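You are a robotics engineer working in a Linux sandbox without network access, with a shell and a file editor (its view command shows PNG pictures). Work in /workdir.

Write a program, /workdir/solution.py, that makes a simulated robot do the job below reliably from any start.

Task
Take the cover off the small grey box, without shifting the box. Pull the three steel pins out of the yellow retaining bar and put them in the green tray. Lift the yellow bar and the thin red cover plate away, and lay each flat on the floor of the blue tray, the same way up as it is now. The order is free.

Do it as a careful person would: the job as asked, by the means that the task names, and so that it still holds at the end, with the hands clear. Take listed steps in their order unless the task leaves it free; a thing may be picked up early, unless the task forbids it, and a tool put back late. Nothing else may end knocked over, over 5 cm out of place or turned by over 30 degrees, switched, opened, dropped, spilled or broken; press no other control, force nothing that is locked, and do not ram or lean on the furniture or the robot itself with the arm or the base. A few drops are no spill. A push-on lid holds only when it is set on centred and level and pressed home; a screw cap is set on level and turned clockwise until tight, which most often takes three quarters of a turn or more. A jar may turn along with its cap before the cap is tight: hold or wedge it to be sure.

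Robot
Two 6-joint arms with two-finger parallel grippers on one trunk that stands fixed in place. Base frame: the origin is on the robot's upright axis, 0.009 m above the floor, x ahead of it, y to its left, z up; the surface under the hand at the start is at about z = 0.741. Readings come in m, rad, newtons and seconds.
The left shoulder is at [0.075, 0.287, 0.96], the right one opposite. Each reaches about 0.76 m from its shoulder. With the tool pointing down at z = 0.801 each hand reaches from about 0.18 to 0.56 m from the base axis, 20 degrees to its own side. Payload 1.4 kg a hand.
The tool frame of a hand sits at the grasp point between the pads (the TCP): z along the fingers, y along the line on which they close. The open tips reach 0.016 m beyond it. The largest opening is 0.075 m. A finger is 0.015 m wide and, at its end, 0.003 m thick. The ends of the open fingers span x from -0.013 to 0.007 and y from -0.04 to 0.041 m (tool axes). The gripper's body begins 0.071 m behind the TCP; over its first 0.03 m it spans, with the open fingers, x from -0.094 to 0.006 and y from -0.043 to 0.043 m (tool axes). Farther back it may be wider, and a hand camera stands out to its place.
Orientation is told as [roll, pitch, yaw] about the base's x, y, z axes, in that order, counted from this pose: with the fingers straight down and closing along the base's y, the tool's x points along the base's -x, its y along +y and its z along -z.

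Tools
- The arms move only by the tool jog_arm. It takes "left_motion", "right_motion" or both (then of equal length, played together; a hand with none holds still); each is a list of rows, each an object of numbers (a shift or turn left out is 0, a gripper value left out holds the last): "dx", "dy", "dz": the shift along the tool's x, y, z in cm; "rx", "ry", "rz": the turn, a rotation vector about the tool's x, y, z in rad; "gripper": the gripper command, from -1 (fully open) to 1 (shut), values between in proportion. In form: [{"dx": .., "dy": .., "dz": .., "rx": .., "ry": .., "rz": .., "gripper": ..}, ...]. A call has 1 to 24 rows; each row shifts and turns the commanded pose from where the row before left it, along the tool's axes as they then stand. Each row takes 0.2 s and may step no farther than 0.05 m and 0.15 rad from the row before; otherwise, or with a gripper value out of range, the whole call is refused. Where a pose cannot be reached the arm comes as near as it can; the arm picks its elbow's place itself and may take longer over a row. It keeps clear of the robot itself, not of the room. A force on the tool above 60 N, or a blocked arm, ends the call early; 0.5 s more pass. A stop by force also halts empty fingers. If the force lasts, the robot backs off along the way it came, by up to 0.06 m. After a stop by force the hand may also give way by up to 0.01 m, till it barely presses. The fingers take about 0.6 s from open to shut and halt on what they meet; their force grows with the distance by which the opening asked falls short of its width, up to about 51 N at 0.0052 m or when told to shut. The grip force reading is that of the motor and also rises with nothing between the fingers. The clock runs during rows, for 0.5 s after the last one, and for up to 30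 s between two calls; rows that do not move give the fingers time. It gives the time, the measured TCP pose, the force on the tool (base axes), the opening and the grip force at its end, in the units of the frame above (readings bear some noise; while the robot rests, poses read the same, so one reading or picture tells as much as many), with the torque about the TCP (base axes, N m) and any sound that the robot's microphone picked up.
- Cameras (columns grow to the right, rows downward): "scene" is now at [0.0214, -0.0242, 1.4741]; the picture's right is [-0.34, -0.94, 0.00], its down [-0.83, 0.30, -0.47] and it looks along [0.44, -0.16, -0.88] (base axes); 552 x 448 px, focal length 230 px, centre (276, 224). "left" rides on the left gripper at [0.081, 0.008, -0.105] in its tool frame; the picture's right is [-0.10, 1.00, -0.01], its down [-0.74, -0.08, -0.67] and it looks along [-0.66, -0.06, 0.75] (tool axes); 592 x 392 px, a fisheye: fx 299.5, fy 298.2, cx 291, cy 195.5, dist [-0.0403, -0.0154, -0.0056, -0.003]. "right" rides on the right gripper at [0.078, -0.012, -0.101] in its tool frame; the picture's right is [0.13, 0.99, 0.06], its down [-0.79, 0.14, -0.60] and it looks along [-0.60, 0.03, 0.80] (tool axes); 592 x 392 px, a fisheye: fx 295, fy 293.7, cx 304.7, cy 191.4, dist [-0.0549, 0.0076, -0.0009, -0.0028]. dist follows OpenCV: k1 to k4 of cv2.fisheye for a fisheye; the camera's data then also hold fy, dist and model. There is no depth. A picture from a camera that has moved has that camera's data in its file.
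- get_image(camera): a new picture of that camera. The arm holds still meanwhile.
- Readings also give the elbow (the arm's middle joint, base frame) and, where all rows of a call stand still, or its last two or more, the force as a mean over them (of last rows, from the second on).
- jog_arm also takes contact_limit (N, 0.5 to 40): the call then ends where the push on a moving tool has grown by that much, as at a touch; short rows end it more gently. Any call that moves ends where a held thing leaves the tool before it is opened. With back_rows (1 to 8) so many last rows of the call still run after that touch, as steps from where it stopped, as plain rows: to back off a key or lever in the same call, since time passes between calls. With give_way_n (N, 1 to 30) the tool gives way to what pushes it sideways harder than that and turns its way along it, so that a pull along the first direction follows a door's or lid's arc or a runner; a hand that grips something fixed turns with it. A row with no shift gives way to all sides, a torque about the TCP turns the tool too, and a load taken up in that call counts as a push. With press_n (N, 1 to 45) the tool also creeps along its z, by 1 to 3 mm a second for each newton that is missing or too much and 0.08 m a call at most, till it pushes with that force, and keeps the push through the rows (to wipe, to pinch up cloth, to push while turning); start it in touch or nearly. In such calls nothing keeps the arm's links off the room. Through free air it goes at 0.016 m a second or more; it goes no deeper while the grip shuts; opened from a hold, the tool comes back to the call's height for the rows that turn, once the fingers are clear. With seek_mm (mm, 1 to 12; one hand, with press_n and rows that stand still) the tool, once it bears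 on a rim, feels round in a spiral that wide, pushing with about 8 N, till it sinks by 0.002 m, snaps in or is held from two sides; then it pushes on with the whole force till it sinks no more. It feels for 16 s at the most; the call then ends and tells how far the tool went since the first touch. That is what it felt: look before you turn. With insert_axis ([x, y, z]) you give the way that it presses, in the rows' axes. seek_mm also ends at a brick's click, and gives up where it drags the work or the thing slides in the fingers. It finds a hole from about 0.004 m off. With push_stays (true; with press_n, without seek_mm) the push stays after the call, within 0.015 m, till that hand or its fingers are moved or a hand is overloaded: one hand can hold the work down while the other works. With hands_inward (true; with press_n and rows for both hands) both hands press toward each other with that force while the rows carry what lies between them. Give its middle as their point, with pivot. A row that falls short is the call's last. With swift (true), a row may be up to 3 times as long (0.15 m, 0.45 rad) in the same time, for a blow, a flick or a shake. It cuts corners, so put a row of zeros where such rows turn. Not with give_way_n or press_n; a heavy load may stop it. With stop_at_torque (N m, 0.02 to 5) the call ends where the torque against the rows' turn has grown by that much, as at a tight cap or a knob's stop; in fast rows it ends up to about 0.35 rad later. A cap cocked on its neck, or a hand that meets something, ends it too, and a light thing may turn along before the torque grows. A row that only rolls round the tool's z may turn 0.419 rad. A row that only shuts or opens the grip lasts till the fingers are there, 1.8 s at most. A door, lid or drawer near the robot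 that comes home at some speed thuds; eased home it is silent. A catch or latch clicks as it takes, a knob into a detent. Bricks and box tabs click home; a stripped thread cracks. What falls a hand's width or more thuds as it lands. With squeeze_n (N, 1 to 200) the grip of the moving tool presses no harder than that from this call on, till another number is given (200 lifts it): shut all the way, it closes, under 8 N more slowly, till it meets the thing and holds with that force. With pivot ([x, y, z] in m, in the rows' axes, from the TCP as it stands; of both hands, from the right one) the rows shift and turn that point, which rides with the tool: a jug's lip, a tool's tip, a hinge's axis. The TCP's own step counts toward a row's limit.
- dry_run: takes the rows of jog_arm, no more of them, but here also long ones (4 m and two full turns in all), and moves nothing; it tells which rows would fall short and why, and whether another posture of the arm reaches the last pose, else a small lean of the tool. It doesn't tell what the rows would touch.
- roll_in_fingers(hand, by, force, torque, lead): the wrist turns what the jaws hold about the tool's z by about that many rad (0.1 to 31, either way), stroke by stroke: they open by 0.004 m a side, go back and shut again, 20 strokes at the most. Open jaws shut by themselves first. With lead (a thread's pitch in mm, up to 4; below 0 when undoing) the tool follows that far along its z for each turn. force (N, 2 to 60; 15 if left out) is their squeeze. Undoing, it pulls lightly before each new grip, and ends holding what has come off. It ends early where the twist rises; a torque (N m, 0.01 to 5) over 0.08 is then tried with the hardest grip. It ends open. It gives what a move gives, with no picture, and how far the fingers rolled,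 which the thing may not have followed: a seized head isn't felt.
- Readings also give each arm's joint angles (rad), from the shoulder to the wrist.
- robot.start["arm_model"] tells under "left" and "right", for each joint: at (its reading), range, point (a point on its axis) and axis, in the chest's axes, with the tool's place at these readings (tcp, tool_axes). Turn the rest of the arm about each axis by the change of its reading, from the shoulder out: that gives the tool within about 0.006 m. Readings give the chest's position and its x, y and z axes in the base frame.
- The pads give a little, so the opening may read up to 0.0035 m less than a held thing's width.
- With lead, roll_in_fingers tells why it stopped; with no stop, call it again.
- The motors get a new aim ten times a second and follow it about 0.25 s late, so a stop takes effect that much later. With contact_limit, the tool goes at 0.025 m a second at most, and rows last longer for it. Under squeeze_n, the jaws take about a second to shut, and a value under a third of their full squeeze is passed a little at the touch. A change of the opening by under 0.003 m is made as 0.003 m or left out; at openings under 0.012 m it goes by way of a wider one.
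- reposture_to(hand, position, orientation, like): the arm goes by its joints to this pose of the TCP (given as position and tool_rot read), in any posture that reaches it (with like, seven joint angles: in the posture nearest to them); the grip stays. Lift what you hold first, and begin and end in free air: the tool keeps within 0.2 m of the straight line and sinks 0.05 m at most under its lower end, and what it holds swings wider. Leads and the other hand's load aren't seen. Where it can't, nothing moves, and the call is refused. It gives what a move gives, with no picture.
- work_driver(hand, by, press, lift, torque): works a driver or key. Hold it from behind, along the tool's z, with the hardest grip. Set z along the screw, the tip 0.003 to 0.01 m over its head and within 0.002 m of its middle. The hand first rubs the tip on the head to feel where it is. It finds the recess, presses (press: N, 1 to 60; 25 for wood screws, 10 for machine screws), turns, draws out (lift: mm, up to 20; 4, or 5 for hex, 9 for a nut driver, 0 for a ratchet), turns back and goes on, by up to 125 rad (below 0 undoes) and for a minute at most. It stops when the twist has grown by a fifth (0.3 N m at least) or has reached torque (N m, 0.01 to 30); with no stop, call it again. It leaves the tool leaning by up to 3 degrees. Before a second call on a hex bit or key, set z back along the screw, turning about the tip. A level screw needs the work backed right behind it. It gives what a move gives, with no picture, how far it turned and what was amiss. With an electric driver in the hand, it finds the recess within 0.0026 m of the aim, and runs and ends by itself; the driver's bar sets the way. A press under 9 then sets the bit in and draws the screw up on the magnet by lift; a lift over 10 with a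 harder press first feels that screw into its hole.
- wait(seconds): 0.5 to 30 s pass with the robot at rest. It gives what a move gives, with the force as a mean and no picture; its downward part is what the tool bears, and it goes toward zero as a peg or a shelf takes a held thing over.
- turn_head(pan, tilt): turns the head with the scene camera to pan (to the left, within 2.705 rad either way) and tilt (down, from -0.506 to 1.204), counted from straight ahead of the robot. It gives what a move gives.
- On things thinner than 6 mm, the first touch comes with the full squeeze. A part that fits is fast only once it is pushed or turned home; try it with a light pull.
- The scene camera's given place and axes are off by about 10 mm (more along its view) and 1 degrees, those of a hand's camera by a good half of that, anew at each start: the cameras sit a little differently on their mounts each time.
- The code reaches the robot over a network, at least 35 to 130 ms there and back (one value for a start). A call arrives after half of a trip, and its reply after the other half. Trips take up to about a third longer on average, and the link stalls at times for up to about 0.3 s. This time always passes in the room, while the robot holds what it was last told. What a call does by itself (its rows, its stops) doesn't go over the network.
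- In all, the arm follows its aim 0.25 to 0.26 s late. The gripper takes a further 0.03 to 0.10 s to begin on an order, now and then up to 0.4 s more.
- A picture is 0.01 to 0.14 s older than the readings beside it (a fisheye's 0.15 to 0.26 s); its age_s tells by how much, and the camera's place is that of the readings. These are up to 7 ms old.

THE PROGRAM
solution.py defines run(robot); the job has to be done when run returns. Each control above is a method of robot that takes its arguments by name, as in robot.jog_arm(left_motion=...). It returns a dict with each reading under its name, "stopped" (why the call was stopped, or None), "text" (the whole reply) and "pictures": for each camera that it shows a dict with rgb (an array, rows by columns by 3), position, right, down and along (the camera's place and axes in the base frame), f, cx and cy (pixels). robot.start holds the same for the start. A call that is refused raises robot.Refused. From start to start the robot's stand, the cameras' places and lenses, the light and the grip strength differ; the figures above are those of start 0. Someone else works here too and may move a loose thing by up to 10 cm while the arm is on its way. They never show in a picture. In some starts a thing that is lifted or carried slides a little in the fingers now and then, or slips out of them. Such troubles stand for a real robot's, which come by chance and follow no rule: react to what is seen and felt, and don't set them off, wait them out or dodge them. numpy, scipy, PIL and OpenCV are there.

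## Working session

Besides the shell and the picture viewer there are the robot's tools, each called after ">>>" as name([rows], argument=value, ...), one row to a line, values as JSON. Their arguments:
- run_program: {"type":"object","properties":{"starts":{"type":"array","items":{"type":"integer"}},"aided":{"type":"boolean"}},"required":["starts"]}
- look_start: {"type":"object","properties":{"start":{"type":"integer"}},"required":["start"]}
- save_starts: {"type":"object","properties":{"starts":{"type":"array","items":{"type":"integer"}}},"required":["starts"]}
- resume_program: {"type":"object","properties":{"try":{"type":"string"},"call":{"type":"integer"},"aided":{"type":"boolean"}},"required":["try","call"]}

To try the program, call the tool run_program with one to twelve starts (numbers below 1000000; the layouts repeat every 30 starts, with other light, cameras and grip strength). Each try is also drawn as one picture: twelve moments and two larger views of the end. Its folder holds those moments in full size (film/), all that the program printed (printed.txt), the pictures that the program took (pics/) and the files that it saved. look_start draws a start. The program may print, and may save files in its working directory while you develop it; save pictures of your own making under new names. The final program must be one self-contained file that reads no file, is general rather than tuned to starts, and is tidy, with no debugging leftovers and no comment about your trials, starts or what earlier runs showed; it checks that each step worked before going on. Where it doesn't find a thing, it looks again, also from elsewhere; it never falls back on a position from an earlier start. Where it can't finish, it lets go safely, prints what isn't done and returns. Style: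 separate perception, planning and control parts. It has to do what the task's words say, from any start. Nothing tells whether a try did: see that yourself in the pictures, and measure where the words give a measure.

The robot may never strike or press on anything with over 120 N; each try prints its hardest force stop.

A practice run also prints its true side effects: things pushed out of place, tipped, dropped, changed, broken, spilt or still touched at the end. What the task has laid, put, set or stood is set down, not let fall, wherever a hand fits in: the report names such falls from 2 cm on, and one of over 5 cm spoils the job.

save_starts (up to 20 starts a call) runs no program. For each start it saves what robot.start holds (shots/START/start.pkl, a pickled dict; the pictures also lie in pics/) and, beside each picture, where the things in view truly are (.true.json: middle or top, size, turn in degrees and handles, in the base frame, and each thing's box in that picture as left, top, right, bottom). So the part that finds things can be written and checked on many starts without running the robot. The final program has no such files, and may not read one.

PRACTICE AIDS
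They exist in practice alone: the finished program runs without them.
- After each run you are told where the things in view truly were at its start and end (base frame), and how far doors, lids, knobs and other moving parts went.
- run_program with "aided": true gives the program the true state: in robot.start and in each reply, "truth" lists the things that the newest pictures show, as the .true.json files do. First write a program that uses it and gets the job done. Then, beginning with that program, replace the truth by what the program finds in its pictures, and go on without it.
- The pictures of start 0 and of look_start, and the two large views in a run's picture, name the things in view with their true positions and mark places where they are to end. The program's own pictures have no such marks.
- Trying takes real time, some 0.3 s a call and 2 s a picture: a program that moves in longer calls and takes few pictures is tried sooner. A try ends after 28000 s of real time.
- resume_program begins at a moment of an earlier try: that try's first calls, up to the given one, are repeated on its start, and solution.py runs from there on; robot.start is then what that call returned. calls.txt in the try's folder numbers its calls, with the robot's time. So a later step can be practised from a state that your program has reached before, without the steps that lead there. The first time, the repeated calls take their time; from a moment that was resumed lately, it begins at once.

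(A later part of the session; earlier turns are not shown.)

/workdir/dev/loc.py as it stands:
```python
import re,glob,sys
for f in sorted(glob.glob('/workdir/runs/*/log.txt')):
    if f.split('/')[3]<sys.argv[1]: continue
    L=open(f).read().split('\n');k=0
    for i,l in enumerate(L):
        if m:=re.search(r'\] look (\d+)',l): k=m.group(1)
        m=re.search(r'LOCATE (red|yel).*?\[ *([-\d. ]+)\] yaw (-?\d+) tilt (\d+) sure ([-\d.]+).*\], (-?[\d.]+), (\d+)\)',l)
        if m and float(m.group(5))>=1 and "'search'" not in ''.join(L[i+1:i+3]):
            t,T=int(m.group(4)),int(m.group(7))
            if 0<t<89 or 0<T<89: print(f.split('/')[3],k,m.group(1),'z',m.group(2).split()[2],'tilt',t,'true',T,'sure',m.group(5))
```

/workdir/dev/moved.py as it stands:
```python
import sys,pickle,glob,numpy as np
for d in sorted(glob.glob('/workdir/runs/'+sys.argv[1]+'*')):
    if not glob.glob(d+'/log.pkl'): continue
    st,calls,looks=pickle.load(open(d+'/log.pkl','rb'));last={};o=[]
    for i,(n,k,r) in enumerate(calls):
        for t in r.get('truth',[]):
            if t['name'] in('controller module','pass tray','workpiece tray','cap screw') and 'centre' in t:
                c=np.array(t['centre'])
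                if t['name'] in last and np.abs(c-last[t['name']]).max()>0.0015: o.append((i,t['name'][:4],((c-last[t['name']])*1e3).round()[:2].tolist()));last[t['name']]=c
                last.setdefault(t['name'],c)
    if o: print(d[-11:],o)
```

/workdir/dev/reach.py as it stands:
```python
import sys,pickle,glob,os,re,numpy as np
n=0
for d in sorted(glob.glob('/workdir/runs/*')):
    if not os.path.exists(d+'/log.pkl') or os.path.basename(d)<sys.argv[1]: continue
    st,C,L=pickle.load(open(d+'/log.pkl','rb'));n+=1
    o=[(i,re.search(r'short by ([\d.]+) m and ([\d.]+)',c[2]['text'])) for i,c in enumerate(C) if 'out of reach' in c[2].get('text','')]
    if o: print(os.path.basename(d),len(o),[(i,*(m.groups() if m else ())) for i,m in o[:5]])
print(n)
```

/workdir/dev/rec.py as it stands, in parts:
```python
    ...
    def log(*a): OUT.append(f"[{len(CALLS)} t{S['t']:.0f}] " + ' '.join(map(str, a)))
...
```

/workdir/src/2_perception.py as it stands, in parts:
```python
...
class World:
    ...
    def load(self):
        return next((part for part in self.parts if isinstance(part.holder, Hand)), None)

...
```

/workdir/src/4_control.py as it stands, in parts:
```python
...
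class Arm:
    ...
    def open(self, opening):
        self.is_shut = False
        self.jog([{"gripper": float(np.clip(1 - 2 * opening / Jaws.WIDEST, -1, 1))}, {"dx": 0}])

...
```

>>> run_program(starts=[170,171,172,173,174,175,176,177], aided=true)

```text
start 170: the program ran to its end; ended at 953 s after 579 calls; force stops 0; side effects: none; picture: runs/031_start170/film.png
truly, at the start (base frame, m): dowel pin middle [0.551, 0.062, 0.841], turned -138.0 degrees; pass tray top [0.422, 0.12, 0.759], turned -48.0 degrees; dowel pin middle [0.51, 0.024, 0.841], turned -138.0 degrees; dowel pin middle [0.469, -0.014, 0.841], turned -138.0 degrees; dowel pin holder middle [0.51, 0.024, 0.827], turned -138.0 degrees; workpiece tray top [0.618, -0.094, 0.759], turned -138.0 degrees; blank plate middle [0.51, 0.024, 0.817], turned -138.0 degrees; controller module middle [0.51, 0.024, 0.785], turned -48.0 degrees; pass tray middle [0.422, 0.12, 0.767], turned -48.0 degrees; workpiece tray middle [0.618, -0.094, 0.762], turned -138.0 degrees; cap screw middle [0.642, 0.287, 0.762], turned -123.0 degrees
truly, at the end (base frame, m): dowel pin middle [0.441, 0.137, 0.777], turned -137.0 degrees; pass tray top [0.422, 0.12, 0.759], turned -48.0 degrees; dowel pin middle [0.404, 0.071, 0.777], turned -107.0 degrees; dowel pin middle [0.403, 0.102, 0.777], turned -137.0 degrees; dowel pin holder middle [0.613, -0.097, 0.767], turned 177.0 degrees; workpiece tray top [0.618, -0.094, 0.759], turned -137.0 degrees; blank plate middle [0.618, -0.044, 0.761], turned -138.0 degrees; controller module middle [0.51, 0.024, 0.785], turned -48.0 degrees; pass tray middle [0.422, 0.12, 0.767], turned -48.0 degrees; cap screw middle [0.642, 0.287, 0.762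], turned -123.0 degrees
DROP 0 0.53 [-94.  93.  28.]
DROP 1 0.56 [-93.  90.  27.]
DROP 2 0.61 [-86. 113.  22.]
DROP 3 0.95 [32. 41. 26.]
DROP 4 0.6 [-91. 135.  35.]
Done: the pins are in the green tray, and the bar and the plate lie flat in the blue tray.

start 171: the program ran to its end; ended at 941 s after 569 calls; force stops 0; side effects: none; picture: runs/031_start171/film.png
truly, at the start (base frame, m): dowel pin middle [0.527, 0.047, 0.843], turned -131.0 degrees; pass tray top [0.392, 0.091, 0.761], turned -41.0 degrees; dowel pin middle [0.453, -0.037, 0.843], turned -131.0 degrees; dowel pin holder middle [0.49, 0.005, 0.829], turned -131.0 degrees; workpiece tray top [0.61, -0.1, 0.761], turned -131.0 degrees; blank plate middle [0.49, 0.005, 0.819], turned -131.0 degrees; controller module middle [0.49, 0.005, 0.787], turned -41.0 degrees; pass tray middle [0.392, 0.091, 0.77], turned -41.0 degrees; workpiece tray middle [0.61, -0.1, 0.764], turned -131.0 degrees; cap screw middle [0.604, 0.157, 0.765], turned -163.0 degrees
truly, at the end (base frame, m): dowel pin middle [0.407, 0.108, 0.779], turned -132.0 degrees; pass tray top [0.392, 0.091, 0.761], turned -41.0 degrees; dowel pin middle [0.373, 0.106, 0.779], turned -162.0 degrees; dowel pin middle [0.374, 0.067, 0.779], turned -131.0 degrees; dowel pin holder middle [0.606, -0.105, 0.769], turned -176.0 degrees; workpiece tray top [0.61, -0.1, 0.761], turned -131.0 degrees; blank plate middle [0.578, -0.059, 0.763], turned -131.0 degrees; controller module middle [0.49, 0.005, 0.787], turned -41.0 degrees; pass tray middle [0.392, 0.091, 0.77], turned -41.0 degrees
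DROP 0 0.51 [-99. 111.  27.]
DROP 1 0.57 [-94. 122.  24.]
DROP 2 0.77 [-28.  69.  23.]
DROP 3 0.89 [15. 48. 26.]
Trouble: the fingers have no good hold on the red plate
Trouble: the fingers have no good hold on the red plate
ROUND 3 False [('blank', [0.578, -0.059, 0.763], -131.0, 0), ('contr', [0.49, 0.005, 0.787], -41.0, 0)]
Not done: the red plate was not seen lying properly in the blue tray.

start 172: the program ran to its end; ended at 906 s after 587 calls; force stops 0; side effects: none; picture: runs/031_start172/film.png
truly, at the start (base frame, m): dowel pin middle [0.52, -0.008, 0.844], turned -137.0 degrees; pass tray top [0.391, 0.05, 0.762], turned -47.0 degrees; dowel pin middle [0.479, -0.046, 0.844], turned -137.0 degrees; dowel pin middle [0.438, -0.084, 0.844], turned -137.0 degrees; dowel pin holder middle [0.479, -0.046, 0.83], turned -137.0 degrees; workpiece tray top [0.587, -0.164, 0.762], turned -137.0 degrees; blank plate middle [0.479, -0.046, 0.82], turned -137.0 degrees; controller module middle [0.479, -0.046, 0.788], turned -47.0 degrees; pass tray middle [0.391, 0.05, 0.77], turned -47.0 degrees; cap screw middle [0.533, 0.179, 0.765], turned 178.0 degrees; workpiece tray middle [0.587, -0.164, 0.765], turned -137.0 degrees
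truly, at the end (base frame, m): dowel pin middle [0.419, 0.067, 0.78], turned -138.0 degrees; pass tray top [0.391, 0.05, 0.762], turned -47.0 degrees; dowel pin middle [0.339, 0.034, 0.78], turned -138.0 degrees; dowel pin middle [0.375, 0.035, 0.78], turned -148.0 degrees; dowel pin holder middle [0.58, -0.165, 0.77], turned 178.0 degrees; workpiece tray top [0.587, -0.164, 0.762], turned -137.0 degrees; blank plate middle [0.582, -0.128, 0.764], turned 177.0 degrees; controller module middle [0.479, -0.045, 0.788], turned -48.0 degrees; cap screw middle [0.533, 0.179, 0.765], turned 178.0 degrees; pass tray middle [0.391, 0.05, 0.77], turned -47.0 degrees; workpiece tray middle [0.587, -0.164, 0.765], turned -137.0 degrees
DROP 0 0.48 [-101.  127.   26.]
Trouble: the fingers did not get round the red plate
DROP 1 0.58 [-72.  83.  27.]
Done: the pins are in the green tray, and the bar and the plate lie flat in the blue tray.

start 173: the program ran to its end; ended at 589 s after 348 calls; force stops 0; side effects: none; picture: runs/031_start173/film.png
truly, at the start (base frame, m): dowel pin middle [0.521, 0.037, 0.836], turned -95.0 degrees; pass tray top [0.387, -0.008, 0.754], turned -5.0 degrees; dowel pin middle [0.512, -0.075, 0.836], turned -95.0 degrees; dowel pin holder middle [0.516, -0.019, 0.822], turned -95.0 degrees; workpiece tray top [0.676, -0.032, 0.754], turned -95.0 degrees; blank plate middle [0.516, -0.019, 0.812], turned -95.0 degrees; controller module middle [0.516, -0.019, 0.78], turned -5.0 degrees; pass tray middle [0.387, -0.008, 0.762], turned -5.0 degrees; cap screw middle [0.441, 0.225, 0.757], turned -138.0 degrees; workpiece tray middle [0.676, -0.032, 0.757], turned -95.0 degrees
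truly, at the end (base frame, m): dowel pin middle [0.392, 0.026, 0.772], turned -103.0 degrees; pass tray top [0.387, -0.008, 0.754], turned -5.0 degrees; dowel pin middle [0.364, 0.003, 0.772], turned -93.0 degrees; dowel pin middle [0.386, -0.033, 0.772], turned -91.0 degrees; dowel pin holder middle [0.676, -0.037, 0.762], turned -140.0 degrees; workpiece tray top [0.676, -0.032, 0.754], turned -95.0 degrees; blank plate middle [0.66, 0.005, 0.756], turned -123.0 degrees; controller module middle [0.516, -0.019, 0.78], turned -5.0 degrees; cap screw middle [0.441, 0.225, 0.757], turned -138.0 degrees; pass tray middle [0.387, -0.008, 0.762], turned -5.0 degrees
Done: the pins are in the green tray, and the bar and the plate lie flat in the blue tray.

start 174: the program ran to its end; ended at 1371 s after 833 calls; force stops 0; side effects: blank red tipped; picture: runs/031_start174/film.png
truly, at the start (base frame, m): dowel pin middle [0.518, 0.073, 0.84], turned -129.0 degrees; pass tray top [0.381, 0.111, 0.758], turned -39.0 degrees; dowel pin middle [0.483, 0.03, 0.84], turned -129.0 degrees; dowel pin middle [0.448, -0.014, 0.84], turned -129.0 degrees; dowel pin holder middle [0.483, 0.03, 0.826], turned -129.0 degrees; workpiece tray top [0.608, -0.07, 0.758], turned -129.0 degrees; blank plate middle [0.483, 0.03, 0.816], turned -129.0 degrees; controller module middle [0.483, 0.03, 0.784], turned -39.0 degrees; pass tray middle [0.381, 0.111, 0.767], turned -39.0 degrees; workpiece tray middle [0.608, -0.07, 0.761], turned -129.0 degrees; cap screw middle [0.528, 0.255, 0.762], turned -87.0 degrees
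truly, at the end (base frame, m): dowel pin middle [0.395, 0.129, 0.776], turned -129.0 degrees; pass tray top [0.381, 0.111, 0.758], turned -39.0 degrees; dowel pin middle [0.364, 0.128, 0.776], turned -129.0 degrees; dowel pin middle [0.362, 0.086, 0.776], turned -129.0 degrees; dowel pin holder middle [0.608, -0.072, 0.766], turned -174.0 degrees; workpiece tray top [0.612, -0.069, 0.758], turned -129.0 degrees; blank plate middle [0.608, -0.019, 0.76], turned 50.0 degrees; controller module middle [0.479, 0.033, 0.784], turned -43.0 degrees; cap screw middle [0.528, 0.255, 0.762], turned -87.0 degrees; pass tray middle [0.381, 0.111, 0.767], turned -39.0 degrees
Trouble: stopped in row 6 (right hand): the held thing left the tool; the commanded pose is now the measured one
DROP 0 0.87 [ 9. 50. 24.]
DROP 1 0.43 [-98. 127.  26.]
ROUND 1 True [('blank', [0.606, -0.019, 0.76], -129.0, 180), ('contr', [0.481, 0.031, 0.784], -39.0, 0)]
DROP 2 0.57 [-92. 126.  27.]
Trouble: stopped in row 5 (right hand): the held thing left the tool; the commanded pose is now the measured one
ROUND 2 True [('blank', [0.607, -0.021, 0.76], 51.0, 180), ('contr', [0.481, 0.031, 0.784], -39.0, 0)]
DROP 3 0.72 [-37.  95.  26.]
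ROUND 3 True [('blank', [0.597, -0.023, 0.76], -129.0, 180), ('contr', [0.481, 0.031, 0.784], -39.0, 0)]
(setup) stopped in row 4 (right hand): the held thing left the tool; the commanded pose is now the measured one
Trouble: the fingers did not get round the red plate
ROUND 4 True [('blank', [0.608, -0.019, 0.76], 50.0, 180), ('contr', [0.479, 0.033, 0.784], -43.0, 0)]
Done: the pins are in the green tray, and the bar and the plate lie flat in the blue tray.
Not checked: the plate slipped out on the way, and its two faces look alike.

start 175: the program ran to its end; ended at 862 s after 558 calls; force stops 0; side effects: none; picture: runs/031_start175/film.png
truly, at the start (base frame, m): dowel pin middle [0.545, 0.031, 0.841], turned -136.0 degrees; pass tray top [0.414, 0.086, 0.759], turned -46.0 degrees; dowel pin middle [0.464, -0.046, 0.841], turned -136.0 degrees; dowel pin holder middle [0.504, -0.008, 0.827], turned -136.0 degrees; workpiece tray top [0.615, -0.123, 0.759], turned -136.0 degrees; blank plate middle [0.504, -0.008, 0.817], turned -136.0 degrees; controller module middle [0.504, -0.008, 0.785], turned -46.0 degrees; pass tray middle [0.414, 0.086, 0.768], turned -46.0 degrees; workpiece tray middle [0.615, -0.123, 0.762], turned -136.0 degrees; cap screw middle [0.644, 0.182, 0.763], turned 168.0 degrees
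truly, at the end (base frame, m): dowel pin middle [0.432, 0.102, 0.777], turned -137.0 degrees; pass tray top [0.414, 0.086, 0.759], turned -46.0 degrees; dowel pin middle [0.396, 0.036, 0.777], turned -136.0 degrees; dowel pin middle [0.386, 0.07, 0.777], turned -134.0 degrees; dowel pin holder middle [0.612, -0.126, 0.767], turned 179.0 degrees; workpiece tray top [0.616, -0.124, 0.759], turned -136.0 degrees; blank plate middle [0.601, -0.183, 0.761], turned -47.0 degrees; controller module middle [0.504, -0.008, 0.785], turned -46.0 degrees; pass tray middle [0.414, 0.086, 0.768], turned -46.0 degrees
DROP 0 0.85 [ 2. 51. 28.]
Trouble: the fingers have no good hold on the red plate
Trouble: the fingers have no good hold on the red plate
Trouble: the fingers have no good hold on the red plate
DROP 1 0.69 [-41.  83.  27.]
Trouble: the fingers did not get round the red plate
Done: the pins are in the green tray, and the bar and the plate lie flat in the blue tray.

start 176: the program ran to its end; ended at 1103 s after 658 calls; force stops 0; side effects: blank red tipped; picture: runs/031_start176/film.png
truly, at the start (base frame, m): pass tray top [0.416, 0.09, 0.763], turned -45.0 degrees; dowel pin middle [0.468, -0.042, 0.845], turned -135.0 degrees; dowel pin holder middle [0.507, -0.003, 0.831], turned -135.0 degrees; workpiece tray top [0.62, -0.116, 0.763], turned -135.0 degrees; blank plate middle [0.507, -0.003, 0.821], turned -135.0 degrees; controller module middle [0.507, -0.003, 0.789], turned -45.0 degrees; pass tray middle [0.416, 0.09, 0.772], turned -45.0 degrees; cap screw middle [0.561, 0.241, 0.766], turned -104.0 degrees; workpiece tray middle [0.62, -0.116, 0.766], turned -135.0 degrees
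truly, at the end (base frame, m): dowel pin middle [0.438, 0.114, 0.781], turned -135.0 degrees; pass tray top [0.416, 0.09, 0.763], turned -45.0 degrees; dowel pin middle [0.4, 0.039, 0.781], turned -105.0 degrees; dowel pin middle [0.401, 0.075, 0.781], turned -134.0 degrees; dowel pin holder middle [0.616, -0.12, 0.771], turned -179.0 degrees; workpiece tray top [0.619, -0.116, 0.763], turned -135.0 degrees; blank plate middle [0.619, -0.067, 0.765], turned 45.0 degrees; controller module middle [0.507, -0.001, 0.789], turned -46.0 degrees; pass tray middle [0.416, 0.09, 0.772], turned -45.0 degrees; cap screw middle [0.561, 0.241, 0.766], turned -104.0 degrees
Trouble: stopped in row 9 (right hand): the held thing left the tool; the commanded pose is now the measured one
Trouble: stopped in row 10 (right hand): the held thing left the tool; the commanded pose is now the measured one
DROP 0 0.85 [-1. 75. 19.]
ROUND 0 True [('blank', [0.614, -0.071, 0.765], -150.0, 180), ('contr', [0.507, -0.003, 0.789], -45.0, 0)]
DROP 1 0.93 [28. 41. 27.]
ROUND 1 True [('blank', [0.608, -0.069, 0.765], -139.0, 180), ('contr', [0.507, -0.003, 0.789], -45.0, 0)]
DROP 2 0.98 [39. 50. 20.]
ROUND 2 True [('blank', [0.615, -0.056, 0.765], -126.0, 180), ('contr', [0.507, -0.003, 0.789], -45.0, 0)]
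(setup) stopped in row 8 (right hand): the held thing left the tool; the commanded pose is now the measured one
ROUND 3 True [('blank', [0.608, -0.07, 0.765], -127.0, 180), ('contr', [0.507, -0.003, 0.789], -45.0, 0)]
DROP 4 0.62 [-73. 119.  26.]
ROUND 4 True [('blank', [0.619, -0.067, 0.765], 45.0, 180), ('contr', [0.507, -0.001, 0.789], -46.0, 0)]
Done: the pins are in the green tray, and the bar and the plate lie flat in the blue tray.
Not checked: the plate slipped out on the way, and its two faces look alike.

start 177: the program ran to its end; ended at 1206 s after 745 calls; force stops 0; side effects: none; picture: runs/031_start177/film.png
truly, at the start (base frame, m): dowel pin middle [0.555, 0.027, 0.835], turned -136.0 degrees; pass tray top [0.425, 0.083, 0.753], turned -46.0 degrees; dowel pin middle [0.515, -0.012, 0.835], turned -136.0 degrees; dowel pin middle [0.474, -0.05, 0.835], turned -136.0 degrees; dowel pin holder middle [0.515, -0.012, 0.821], turned -136.0 degrees; workpiece tray top [0.625, -0.127, 0.753], turned -136.0 degrees; blank plate middle [0.515, -0.012, 0.811], turned -136.0 degrees; controller module middle [0.515, -0.012, 0.779], turned -46.0 degrees; pass tray middle [0.425, 0.083, 0.762], turned -46.0 degrees; workpiece tray middle [0.625, -0.127, 0.756], turned -136.0 degrees; cap screw middle [0.579, 0.156, 0.756], turned -88.0 degrees
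truly, at the end (base frame, m): dowel pin middle [0.443, 0.099, 0.771], turned -137.0 degrees; pass tray top [0.425, 0.083, 0.753], turned -46.0 degrees; dowel pin middle [0.406, 0.033, 0.771], turned -137.0 degrees; dowel pin middle [0.4, 0.068, 0.771], turned -134.0 degrees; dowel pin holder middle [0.64, -0.127, 0.761], turned 178.0 degrees; workpiece tray top [0.644, -0.123, 0.753], turned -138.0 degrees; blank plate middle [0.647, -0.076, 0.755], turned 41.0 degrees; controller module middle [0.513, -0.01, 0.779], turned -45.0 degrees; pass tray middle [0.425, 0.083, 0.762], turned -46.0 degrees; cap screw middle [0.579, 0.156, 0.756], turned -88.0 degrees
DROP 0 0.73 [-36.  64.  26.]
Trouble: the fingers have no good hold on the red plate
Trouble: the fingers have no good hold on the red plate
DROP 1 0.74 [-35.  66.  19.]
DROP 2 0.78 [-12.  67.  27.]
DROP 3 0.46 [-105.  121.   25.]
DROP 4 0.61 [-94. 105.  26.]
Done: the pins are in the green tray, and the bar and the plate lie flat in the blue tray.
```

```bash
cd /workdir && python3 dev/reach.py 031; python3 dev/moved.py 031 | cut -c1-400; grep -h "ARRIVE" runs/031*/log.txt | head -20; grep -c EASED runs/031*/log.txt; grep -h EASED runs/031*/log.txt | sort -k4 -n -r | head -4; python3 dev/loc.py 031; cat dev/slips.py; python3 dev/slips.py 031
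```

```text
8
31_start174 [(200, 'cont', [-2.0, 1.0]), (332, 'work', [2.0, 2.0]), (640, 'work', [2.0, -1.0]), (791, 'cont', [-1.0, 2.0])]
31_start175 [(262, 'work', [3.0, -2.0]), (349, 'work', [-2.0, 1.0])]
31_start176 [(551, 'cont', [0.0, 2.0])]
31_start177 [(229, 'cont', [-1.0, 2.0]), (309, 'work', [2.0, 0.0]), (426, 'work', [2.0, 0.0]), (468, 'work', [0.0, 3.0]), (484, 'work', [2.0, 0.0]), (487, 'work', [2.0, -3.0]), (514, 'work', [2.0, 1.0]), (534, 'work', [3.0, 1.0]), (548, 'work', [2.0, 1.0]), (563, 'work', [2.0, 1.0]), (566, 'work', [2.0, -3.0]), (663, 'work', [0.0, 3.0])]
[372 t590] ARRIVE [-2.3 -1.2 -9.1 -0.2  0.7  0. ]
[209 t355] ARRIVE [ 4.4  2.5  9.9  0.5 -1.1  0.1]
[570 t915] ARRIVE [-2.7 -1.1 -9.2 -0.4  0.8 -0.1]
runs/031_start170/log.txt:6
runs/031_start171/log.txt:6
runs/031_start172/log.txt:5
runs/031_start173/log.txt:2
runs/031_start174/log.txt:12
runs/031_start175/log.txt:1
runs/031_start176/log.txt:12
runs/031_start177/log.txt:15
[505 t843] EASED 64.4 0.022 step 0.15
[679 t1119] EASED 51.5 0.02 step 0.11
[505 t820] EASED 51.5 0.02 step 0.13
[548 t917] EASED 48.8 0.021 step 0.17
031_start171 102 red z 9.5 tilt 30 true 27 sure 3.9
031_start171 123 red z 18.3 tilt 7 true 5 sure 4.0
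031_start171 141 red z 11. tilt 14 true 0 sure 2.5
031_start172 103 red z 8.8 tilt 30 true 25 sure 3.5
031_start174 72 red z 17.8 tilt 6 true 5 sure 3.8
031_start174 93 red z 2. tilt 0 true 1 sure 3.3
031_start174 140 red z 7.5 tilt 16 true 166 sure 3.1
031_start174 164 red z 8.9 tilt 13 true 163 sure 3.0
031_start175 62 red z 14. tilt 14 true 14 sure 3.4
031_start176 50 red z 2. tilt 0 true 1 sure 3.2
031_start176 81 red z 13.7 tilt 22 true 160 sure 3.3
031_start177 61 red z 8.3 tilt 27 true 24 sure 3.9
031_start177 116 red z 14. tilt 21 true 18 sure 3.6
import sys,pickle,glob,os,numpy as np
tot=0;n=0
for d in sorted(glob.glob('/workdir/runs/*')):
    if not os.path.exists(d+'/log.pkl') or os.path.basename(d)<sys.argv[1]: continue
    try: st,C,L=pickle.load(open(d+'/log.pkl','rb'))
    except Exception: continue
    inj='DROP' in open(d+'/printed.txt').read()
    tot+=1;last={};ev=None
    for i,(nm,k,r) in enumerate(C):
        s='left' if 'left_motion' in k else 'right'
        prev=dict(last)
        for t in r.get('truth',[]):
            if 'centre' in t: last[t['name']]=t
        if r.get('stopped') and 'left the tool' in r['stopped'] and 'squeeze_n' not in k:
            w=[c[2][s+'_opening'] for c in C[:i] if s+'_opening' in c[2]][-1]
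            if w>0.035: ev=(i,prev['blank plate'],r[s+'_position'],r['stopped'].split()[3],len(k[s+'_motion']))
        if ev and ('squeeze_n' in k or i==len(C)-1):
            b=last['controller module'];a=np.radians(b['yaw']);R=np.array([[np.sin(a),-np.cos(a),0],[np.cos(a),np.sin(a),0],[0,0,1]])
            f=lambda p:(R@(np.array(p)-b['centre'])*1e3+[0,0,30]).round().astype(int)
            p=last['blank plate']
            print(os.path.basename(d),'inj' if inj else '   ','row',ev[3],'/',ev[4],'from',f(ev[1]['centre']),'tcp',f(ev[2]),'landed',f(p['centre']),'dyaw',round((p['yaw']-ev[1]['yaw']+90)%180-90),'tilt',p['tilt']);ev=None;n+=1
print(tot,n)
031_start174 inj row 5 / 6 from [-38 128   9] tcp [-36 132  20] landed [-38 129   7] dyaw 0 tilt 180
031_start174 inj row 4 / 21 from [32 69 54] tcp [55 64 82] landed [39 58  9] dyaw -4 tilt 163
031_start176 inj row 9 / 24 from [ 2 -1 66] tcp [85 -4 96] landed [110  33   2] dyaw 47 tilt 180
031_start176 inj row 10 / 24 from [110  33  12] tcp [61 70 94] landed [76 55  2] dyaw -15 tilt 180
031_start176 inj row 8 / 24 from [-37 113  11] tcp [  0 114  56] landed [-24 119   6] dyaw -1 tilt 180
8 5
```

```bash
cd /workdir && grep -B3 "EASED [456][0-9]" runs/031*/log.txt | sed "s/pin1.*//" | cut -c10-190 | head -24; python3 - <<'E'
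import pickle
for s in (174,176):
    st,C,L=pickle.load(open(f'/workdir/runs/031_start{s}/log.pkl','rb'))
    for i,(n,k,r) in enumerate(C):
        if any(t['name']=='blank plate' and t.get('tilt',0)>100 for t in r.get('truth',[])): print(s,i+1);break
E
grep "DROP\|STOPPED" runs/031_start174/log.txt runs/031_start176/log.txt | cut -c1-100
```

```text
start170/log.txt-[370 t587] look 98 ['_rounds', 'pick', 'look']  | gre:- blu:1.00/122 gre:0.96/113 red:0.93/55 yel:0.99/164 
start170/log.txt-[372 t590] ARRIVE [-2.3 -1.2 -9.1 -0.2  0.7  0. ]
start170/log.txt-[373 t590] look 99 ['_rounds', 'pick', 'look']  | gre:- blu:1.00/123 gre:0.85/117 red:0.96/55 yel:1.00/165 
start170/log.txt:[373 t590] EASED 43.9 0.021 step 0.13

start170/log.txt-[500 t816] SHUT 15 [ 0.3 -0.6  0.4 -0.1  0.  -0.3] [ 0.7 -0.5  0.7 -0.1 -0.  -0.3] 0.0391
start170/log.txt-[501 t816] look 130 ['_rounds', 'pick', 'look']  | gre:- blu:0.91/122 gre:0.68/93 red:0.99/111 yel:1.00/149 
start170/log.txt-[505 t820] look 131 ['_rounds', 'pick', 'look']  | gre:- blu:0.94/128 gre:0.68/97 red:0.97/110 yel:1.00/148 
start170/log.txt:[505 t820] EASED 51.5 0.02 step 0.13

start171/log.txt-[284 t450] SHUT 15 [-0.8 -0.7 -0.2 -0.2  0.  -0.2] [-1.3 -0.5 -0.2 -0.2  0.4 -0.2] 0.0392
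start171/log.txt-[285 t450] look 75 ['_rounds', 'pick', 'look']  | gre:- blu:0.97/151 gre:0.90/103 red:1.00/34 yel:1.00/171 
start171/log.txt-[288 t454] look 76 ['_rounds', 'pick', 'look']  | gre:- blu:0.99/161 gre:0.87/114 red:1.00/45 yel:0.99/170 
start171/log.txt:[288 t454] EASED 41.4 0.021 step 0.14

start174/log.txt-[450 t731] SHUT 15 [ 0.1 -1.   0.3 -0.4  0.  -0.2] [ 0.  -1.   0.3 -0.3  0.1 -0.1] 0.0391
start174/log.txt-[451 t731] look 110 ['_rounds', 'pick', 'look']  | gre:- blu:0.95/127 gre:0.89/119 red:1.00/43 yel:0.99/183 
start174/log.txt-[455 t736] look 111 ['_rounds', 'pick', 'look']  | gre:- blu:0.96/129 gre:0.78/120 red:0.98/48 yel:1.00/181 
start174/log.txt:[455 t736] EASED 44.4 0.022 step 0.14

start174/log.txt-[554 t918] SHUT 15 [-0.2 -0.2  0.1 -0.1  0.1  0.1] [-1.1  0.9  0.5  0.2  0.3  0.2] 0.0391
start174/log.txt-[555 t918] look 133 ['_rounds', 'pick', 'look']  | gre:- blu:0.94/125 gre:0.90/115 red:1.00/43 yel:1.00/182 
start174/log.txt-[558 t922] look 134 ['_rounds', 'pick', 'look']  | gre:- blu:0.97/133 gre:0.74/129 red:0.98/59 yel:0.99/176 
start174/log.txt:[558 t922] EASED 45.9 0.022 step 0.14
174 401
176 193
runs/031_start174/log.txt:[127 t208] STOPPED stopped in row 6 (right hand): the held thing left the 
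runs/031_start174/log.txt:[253 t414] PRINT DROP 0 0.87 [ 9. 50. 24.]
runs/031_start174/log.txt:[345 t562] PRINT DROP 1 0.43 [-98. 127.  26.]
runs/031_start174/log.txt:[459 t748] PRINT DROP 2 0.57 [-92. 126.  27.]
runs/031_start174/log.txt:[511 t844] STOPPED stopped in row 5 (right hand): the held thing left the 
runs/031_start174/log.txt:[561 t933] PRINT DROP 3 0.72 [-37.  95.  26.]
runs/031_start174/log.txt:[681 t1128] STOPPED stopped in row 4 (right hand): the held thing left the
runs/031_start176/log.txt:[159 t253] STOPPED stopped in row 9 (right hand): the held thing left the 
runs/031_start176/log.txt:[198 t327] STOPPED stopped in row 10 (right hand): the held thing left the
runs/031_start176/log.txt:[278 t467] PRINT DROP 0 0.85 [-1. 75. 19.]
runs/031_start176/log.txt:[377 t628] PRINT DROP 1 0.93 [28. 41. 27.]
runs/031_start176/log.txt:[454 t760] PRINT DROP 2 0.98 [39. 50. 20.]
runs/031_start176/log.txt:[506 t846] STOPPED stopped in row 8 (right hand): the held thing left the 
runs/031_start176/log.txt:[551 t928] PRINT DROP 4 0.62 [-73. 119.  26.]
```

```bash
cd /workdir && ls src dev && wc -l src/*.py && awk 'length>120' src/*.py | head && cat build.sh && ls runs | tail -12
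```

```text
dev:
ana.py
base.py
boxshift.py
calls.py
cand.py
cases.py
crop.py
draw.py
drop1.py
drop2.py
drop3.py
e1.py
e2.py
e3.py
e4.py
ease.py
ed.py
finger.pkl
glare.py
inn.py
joints.py
last.py
lean.py
lib.py
loc.py
move1.py
moved.py
pin2.py
pin3.py
pin4.py
pins.pkl
pins.py
poses.pkl
reach.py
rec.py
replan.py
retrack.py
show.py
slide.py
slips.py
sup.py
tips.py
tr.py
vis.py

src:
0_geometry.py
1_shapes.py
2_perception.py
3_planning.py
4_control.py
5_task.py
  195 src/0_geometry.py
  137 src/1_shapes.py
  670 src/2_perception.py
  312 src/3_planning.py
  152 src/4_control.py
  330 src/5_task.py
 1796 total
#!/bin/sh
cd /workdir; cat src/*.py > solution.py; [ "$1" = dev ] && cat dev/rec.py $2 >> solution.py; python3 -m py_compile solution.py && wc -l solution.py
030_start174
030_start175
030_start176
030_start177
031_start170
031_start171
031_start172
031_start173
031_start174
031_start175
031_start176
031_start177
```

```bash
cd /workdir && cat runs/031_start174/printed.txt | head -60; echo; cat runs/031_start171/printed.txt | head -60; cat dev/drop3.py
```

```text
Trouble: stopped in row 6 (right hand): the held thing left the tool; the commanded pose is now the measured one
DROP 0 0.87 [ 9. 50. 24.]
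DROP 1 0.43 [-98. 127.  26.]
ROUND 1 True [('blank', [0.606, -0.019, 0.76], -129.0, 180), ('contr', [0.481, 0.031, 0.784], -39.0, 0)]
DROP 2 0.57 [-92. 126.  27.]
Trouble: stopped in row 5 (right hand): the held thing left the tool; the commanded pose is now the measured one
ROUND 2 True [('blank', [0.607, -0.021, 0.76], 51.0, 180), ('contr', [0.481, 0.031, 0.784], -39.0, 0)]
DROP 3 0.72 [-37.  95.  26.]
ROUND 3 True [('blank', [0.597, -0.023, 0.76], -129.0, 180), ('contr', [0.481, 0.031, 0.784], -39.0, 0)]
(setup) stopped in row 4 (right hand): the held thing left the tool; the commanded pose is now the measured one
Trouble: the fingers did not get round the red plate
ROUND 4 True [('blank', [0.608, -0.019, 0.76], 50.0, 180), ('contr', [0.479, 0.033, 0.784], -43.0, 0)]
Done: the pins are in the green tray, and the bar and the plate lie flat in the blue tray.
Not checked: the plate slipped out on the way, and its two faces look alike.

DROP 0 0.51 [-99. 111.  27.]
DROP 1 0.57 [-94. 122.  24.]
DROP 2 0.77 [-28.  69.  23.]
DROP 3 0.89 [15. 48. 26.]
Trouble: the fingers have no good hold on the red plate
Trouble: the fingers have no good hold on the red plate
ROUND 3 False [('blank', [0.578, -0.059, 0.763], -131.0, 0), ('contr', [0.49, 0.005, 0.787], -41.0, 0)]
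Not done: the red plate was not seen lying properly in the blue tray.

_CFG = dict(part='plate', rounds=5, lo=0.4, hi=1.0)
_work, _carry, _paths = Job.work, plan_carry, {}
def plan_carry(world, hand, goal):
    p = _carry(world, hand, goal); _paths.setdefault(world.load, p @ world.load.relative); return p
def _rounds(self):
    w = self.world; part = getattr(w, _CFG['part'])
    rng = np.random.default_rng(int(abs(self.robot.start['pictures']['right']['f']) * 1e4 + abs(self.robot.start['left_position'][1]) * 1e7))
    def truth():
        r = self.robot.wait(seconds=0.5)
        return [(t['name'][:5], t['centre'], t['yaw'], t['tilt']) for t in r.get('truth', []) if 'centre' in t and t['name'] in (_NAMES[part.name], 'controller module')]
    def go():
        self.tries.clear(); part.attempts.clear()
        if part is w.bar: self.tries[w.plate] = 99
        _work(self)
    go()
    for i in range(_CFG['rounds']):
        if not w.is_placed(part): break
        try:
            if self.hand.side == 'left': self.park(self.arm); self.arms.reverse()
            for _ in range(3):
                try: self.pick(part, plan_pick(w, self.hand, part)); break
                except (Trouble, AttributeError):
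                    with suppress(Trouble): self.back_off(); self.confirm(part)
                    if not part.known: break
            if not w.load: go(); continue
            P = _paths[part]; f = rng.uniform(_CFG['lo'], _CFG['hi'])
            at = nudged(P[int(f * len(P))], rng.normal(size=6) * [4 * MM, 4 * MM, 0, 0, 0, 8 * DEG])
            self.arm.follow(plan_path(w, self.hand, at @ inverse(part.relative), 12 * MM))
            print('DROP', i, round(f, 2), (origin(inverse(w.blue.pose) @ part.pose) * 1e3).round())
            self.arm.open(self.load_width + 8 * MM)
            part.lose()
        except Trouble as t: print('(setup)', t)
        with suppress(Trouble): self.back_off()
        go()
        if not w.is_placed(part) or any(x[3] for x in truth()): print('ROUND', i, w.is_placed(part), truth())
    self.tries.clear(); _work(self)
Job.work = _rounds
```

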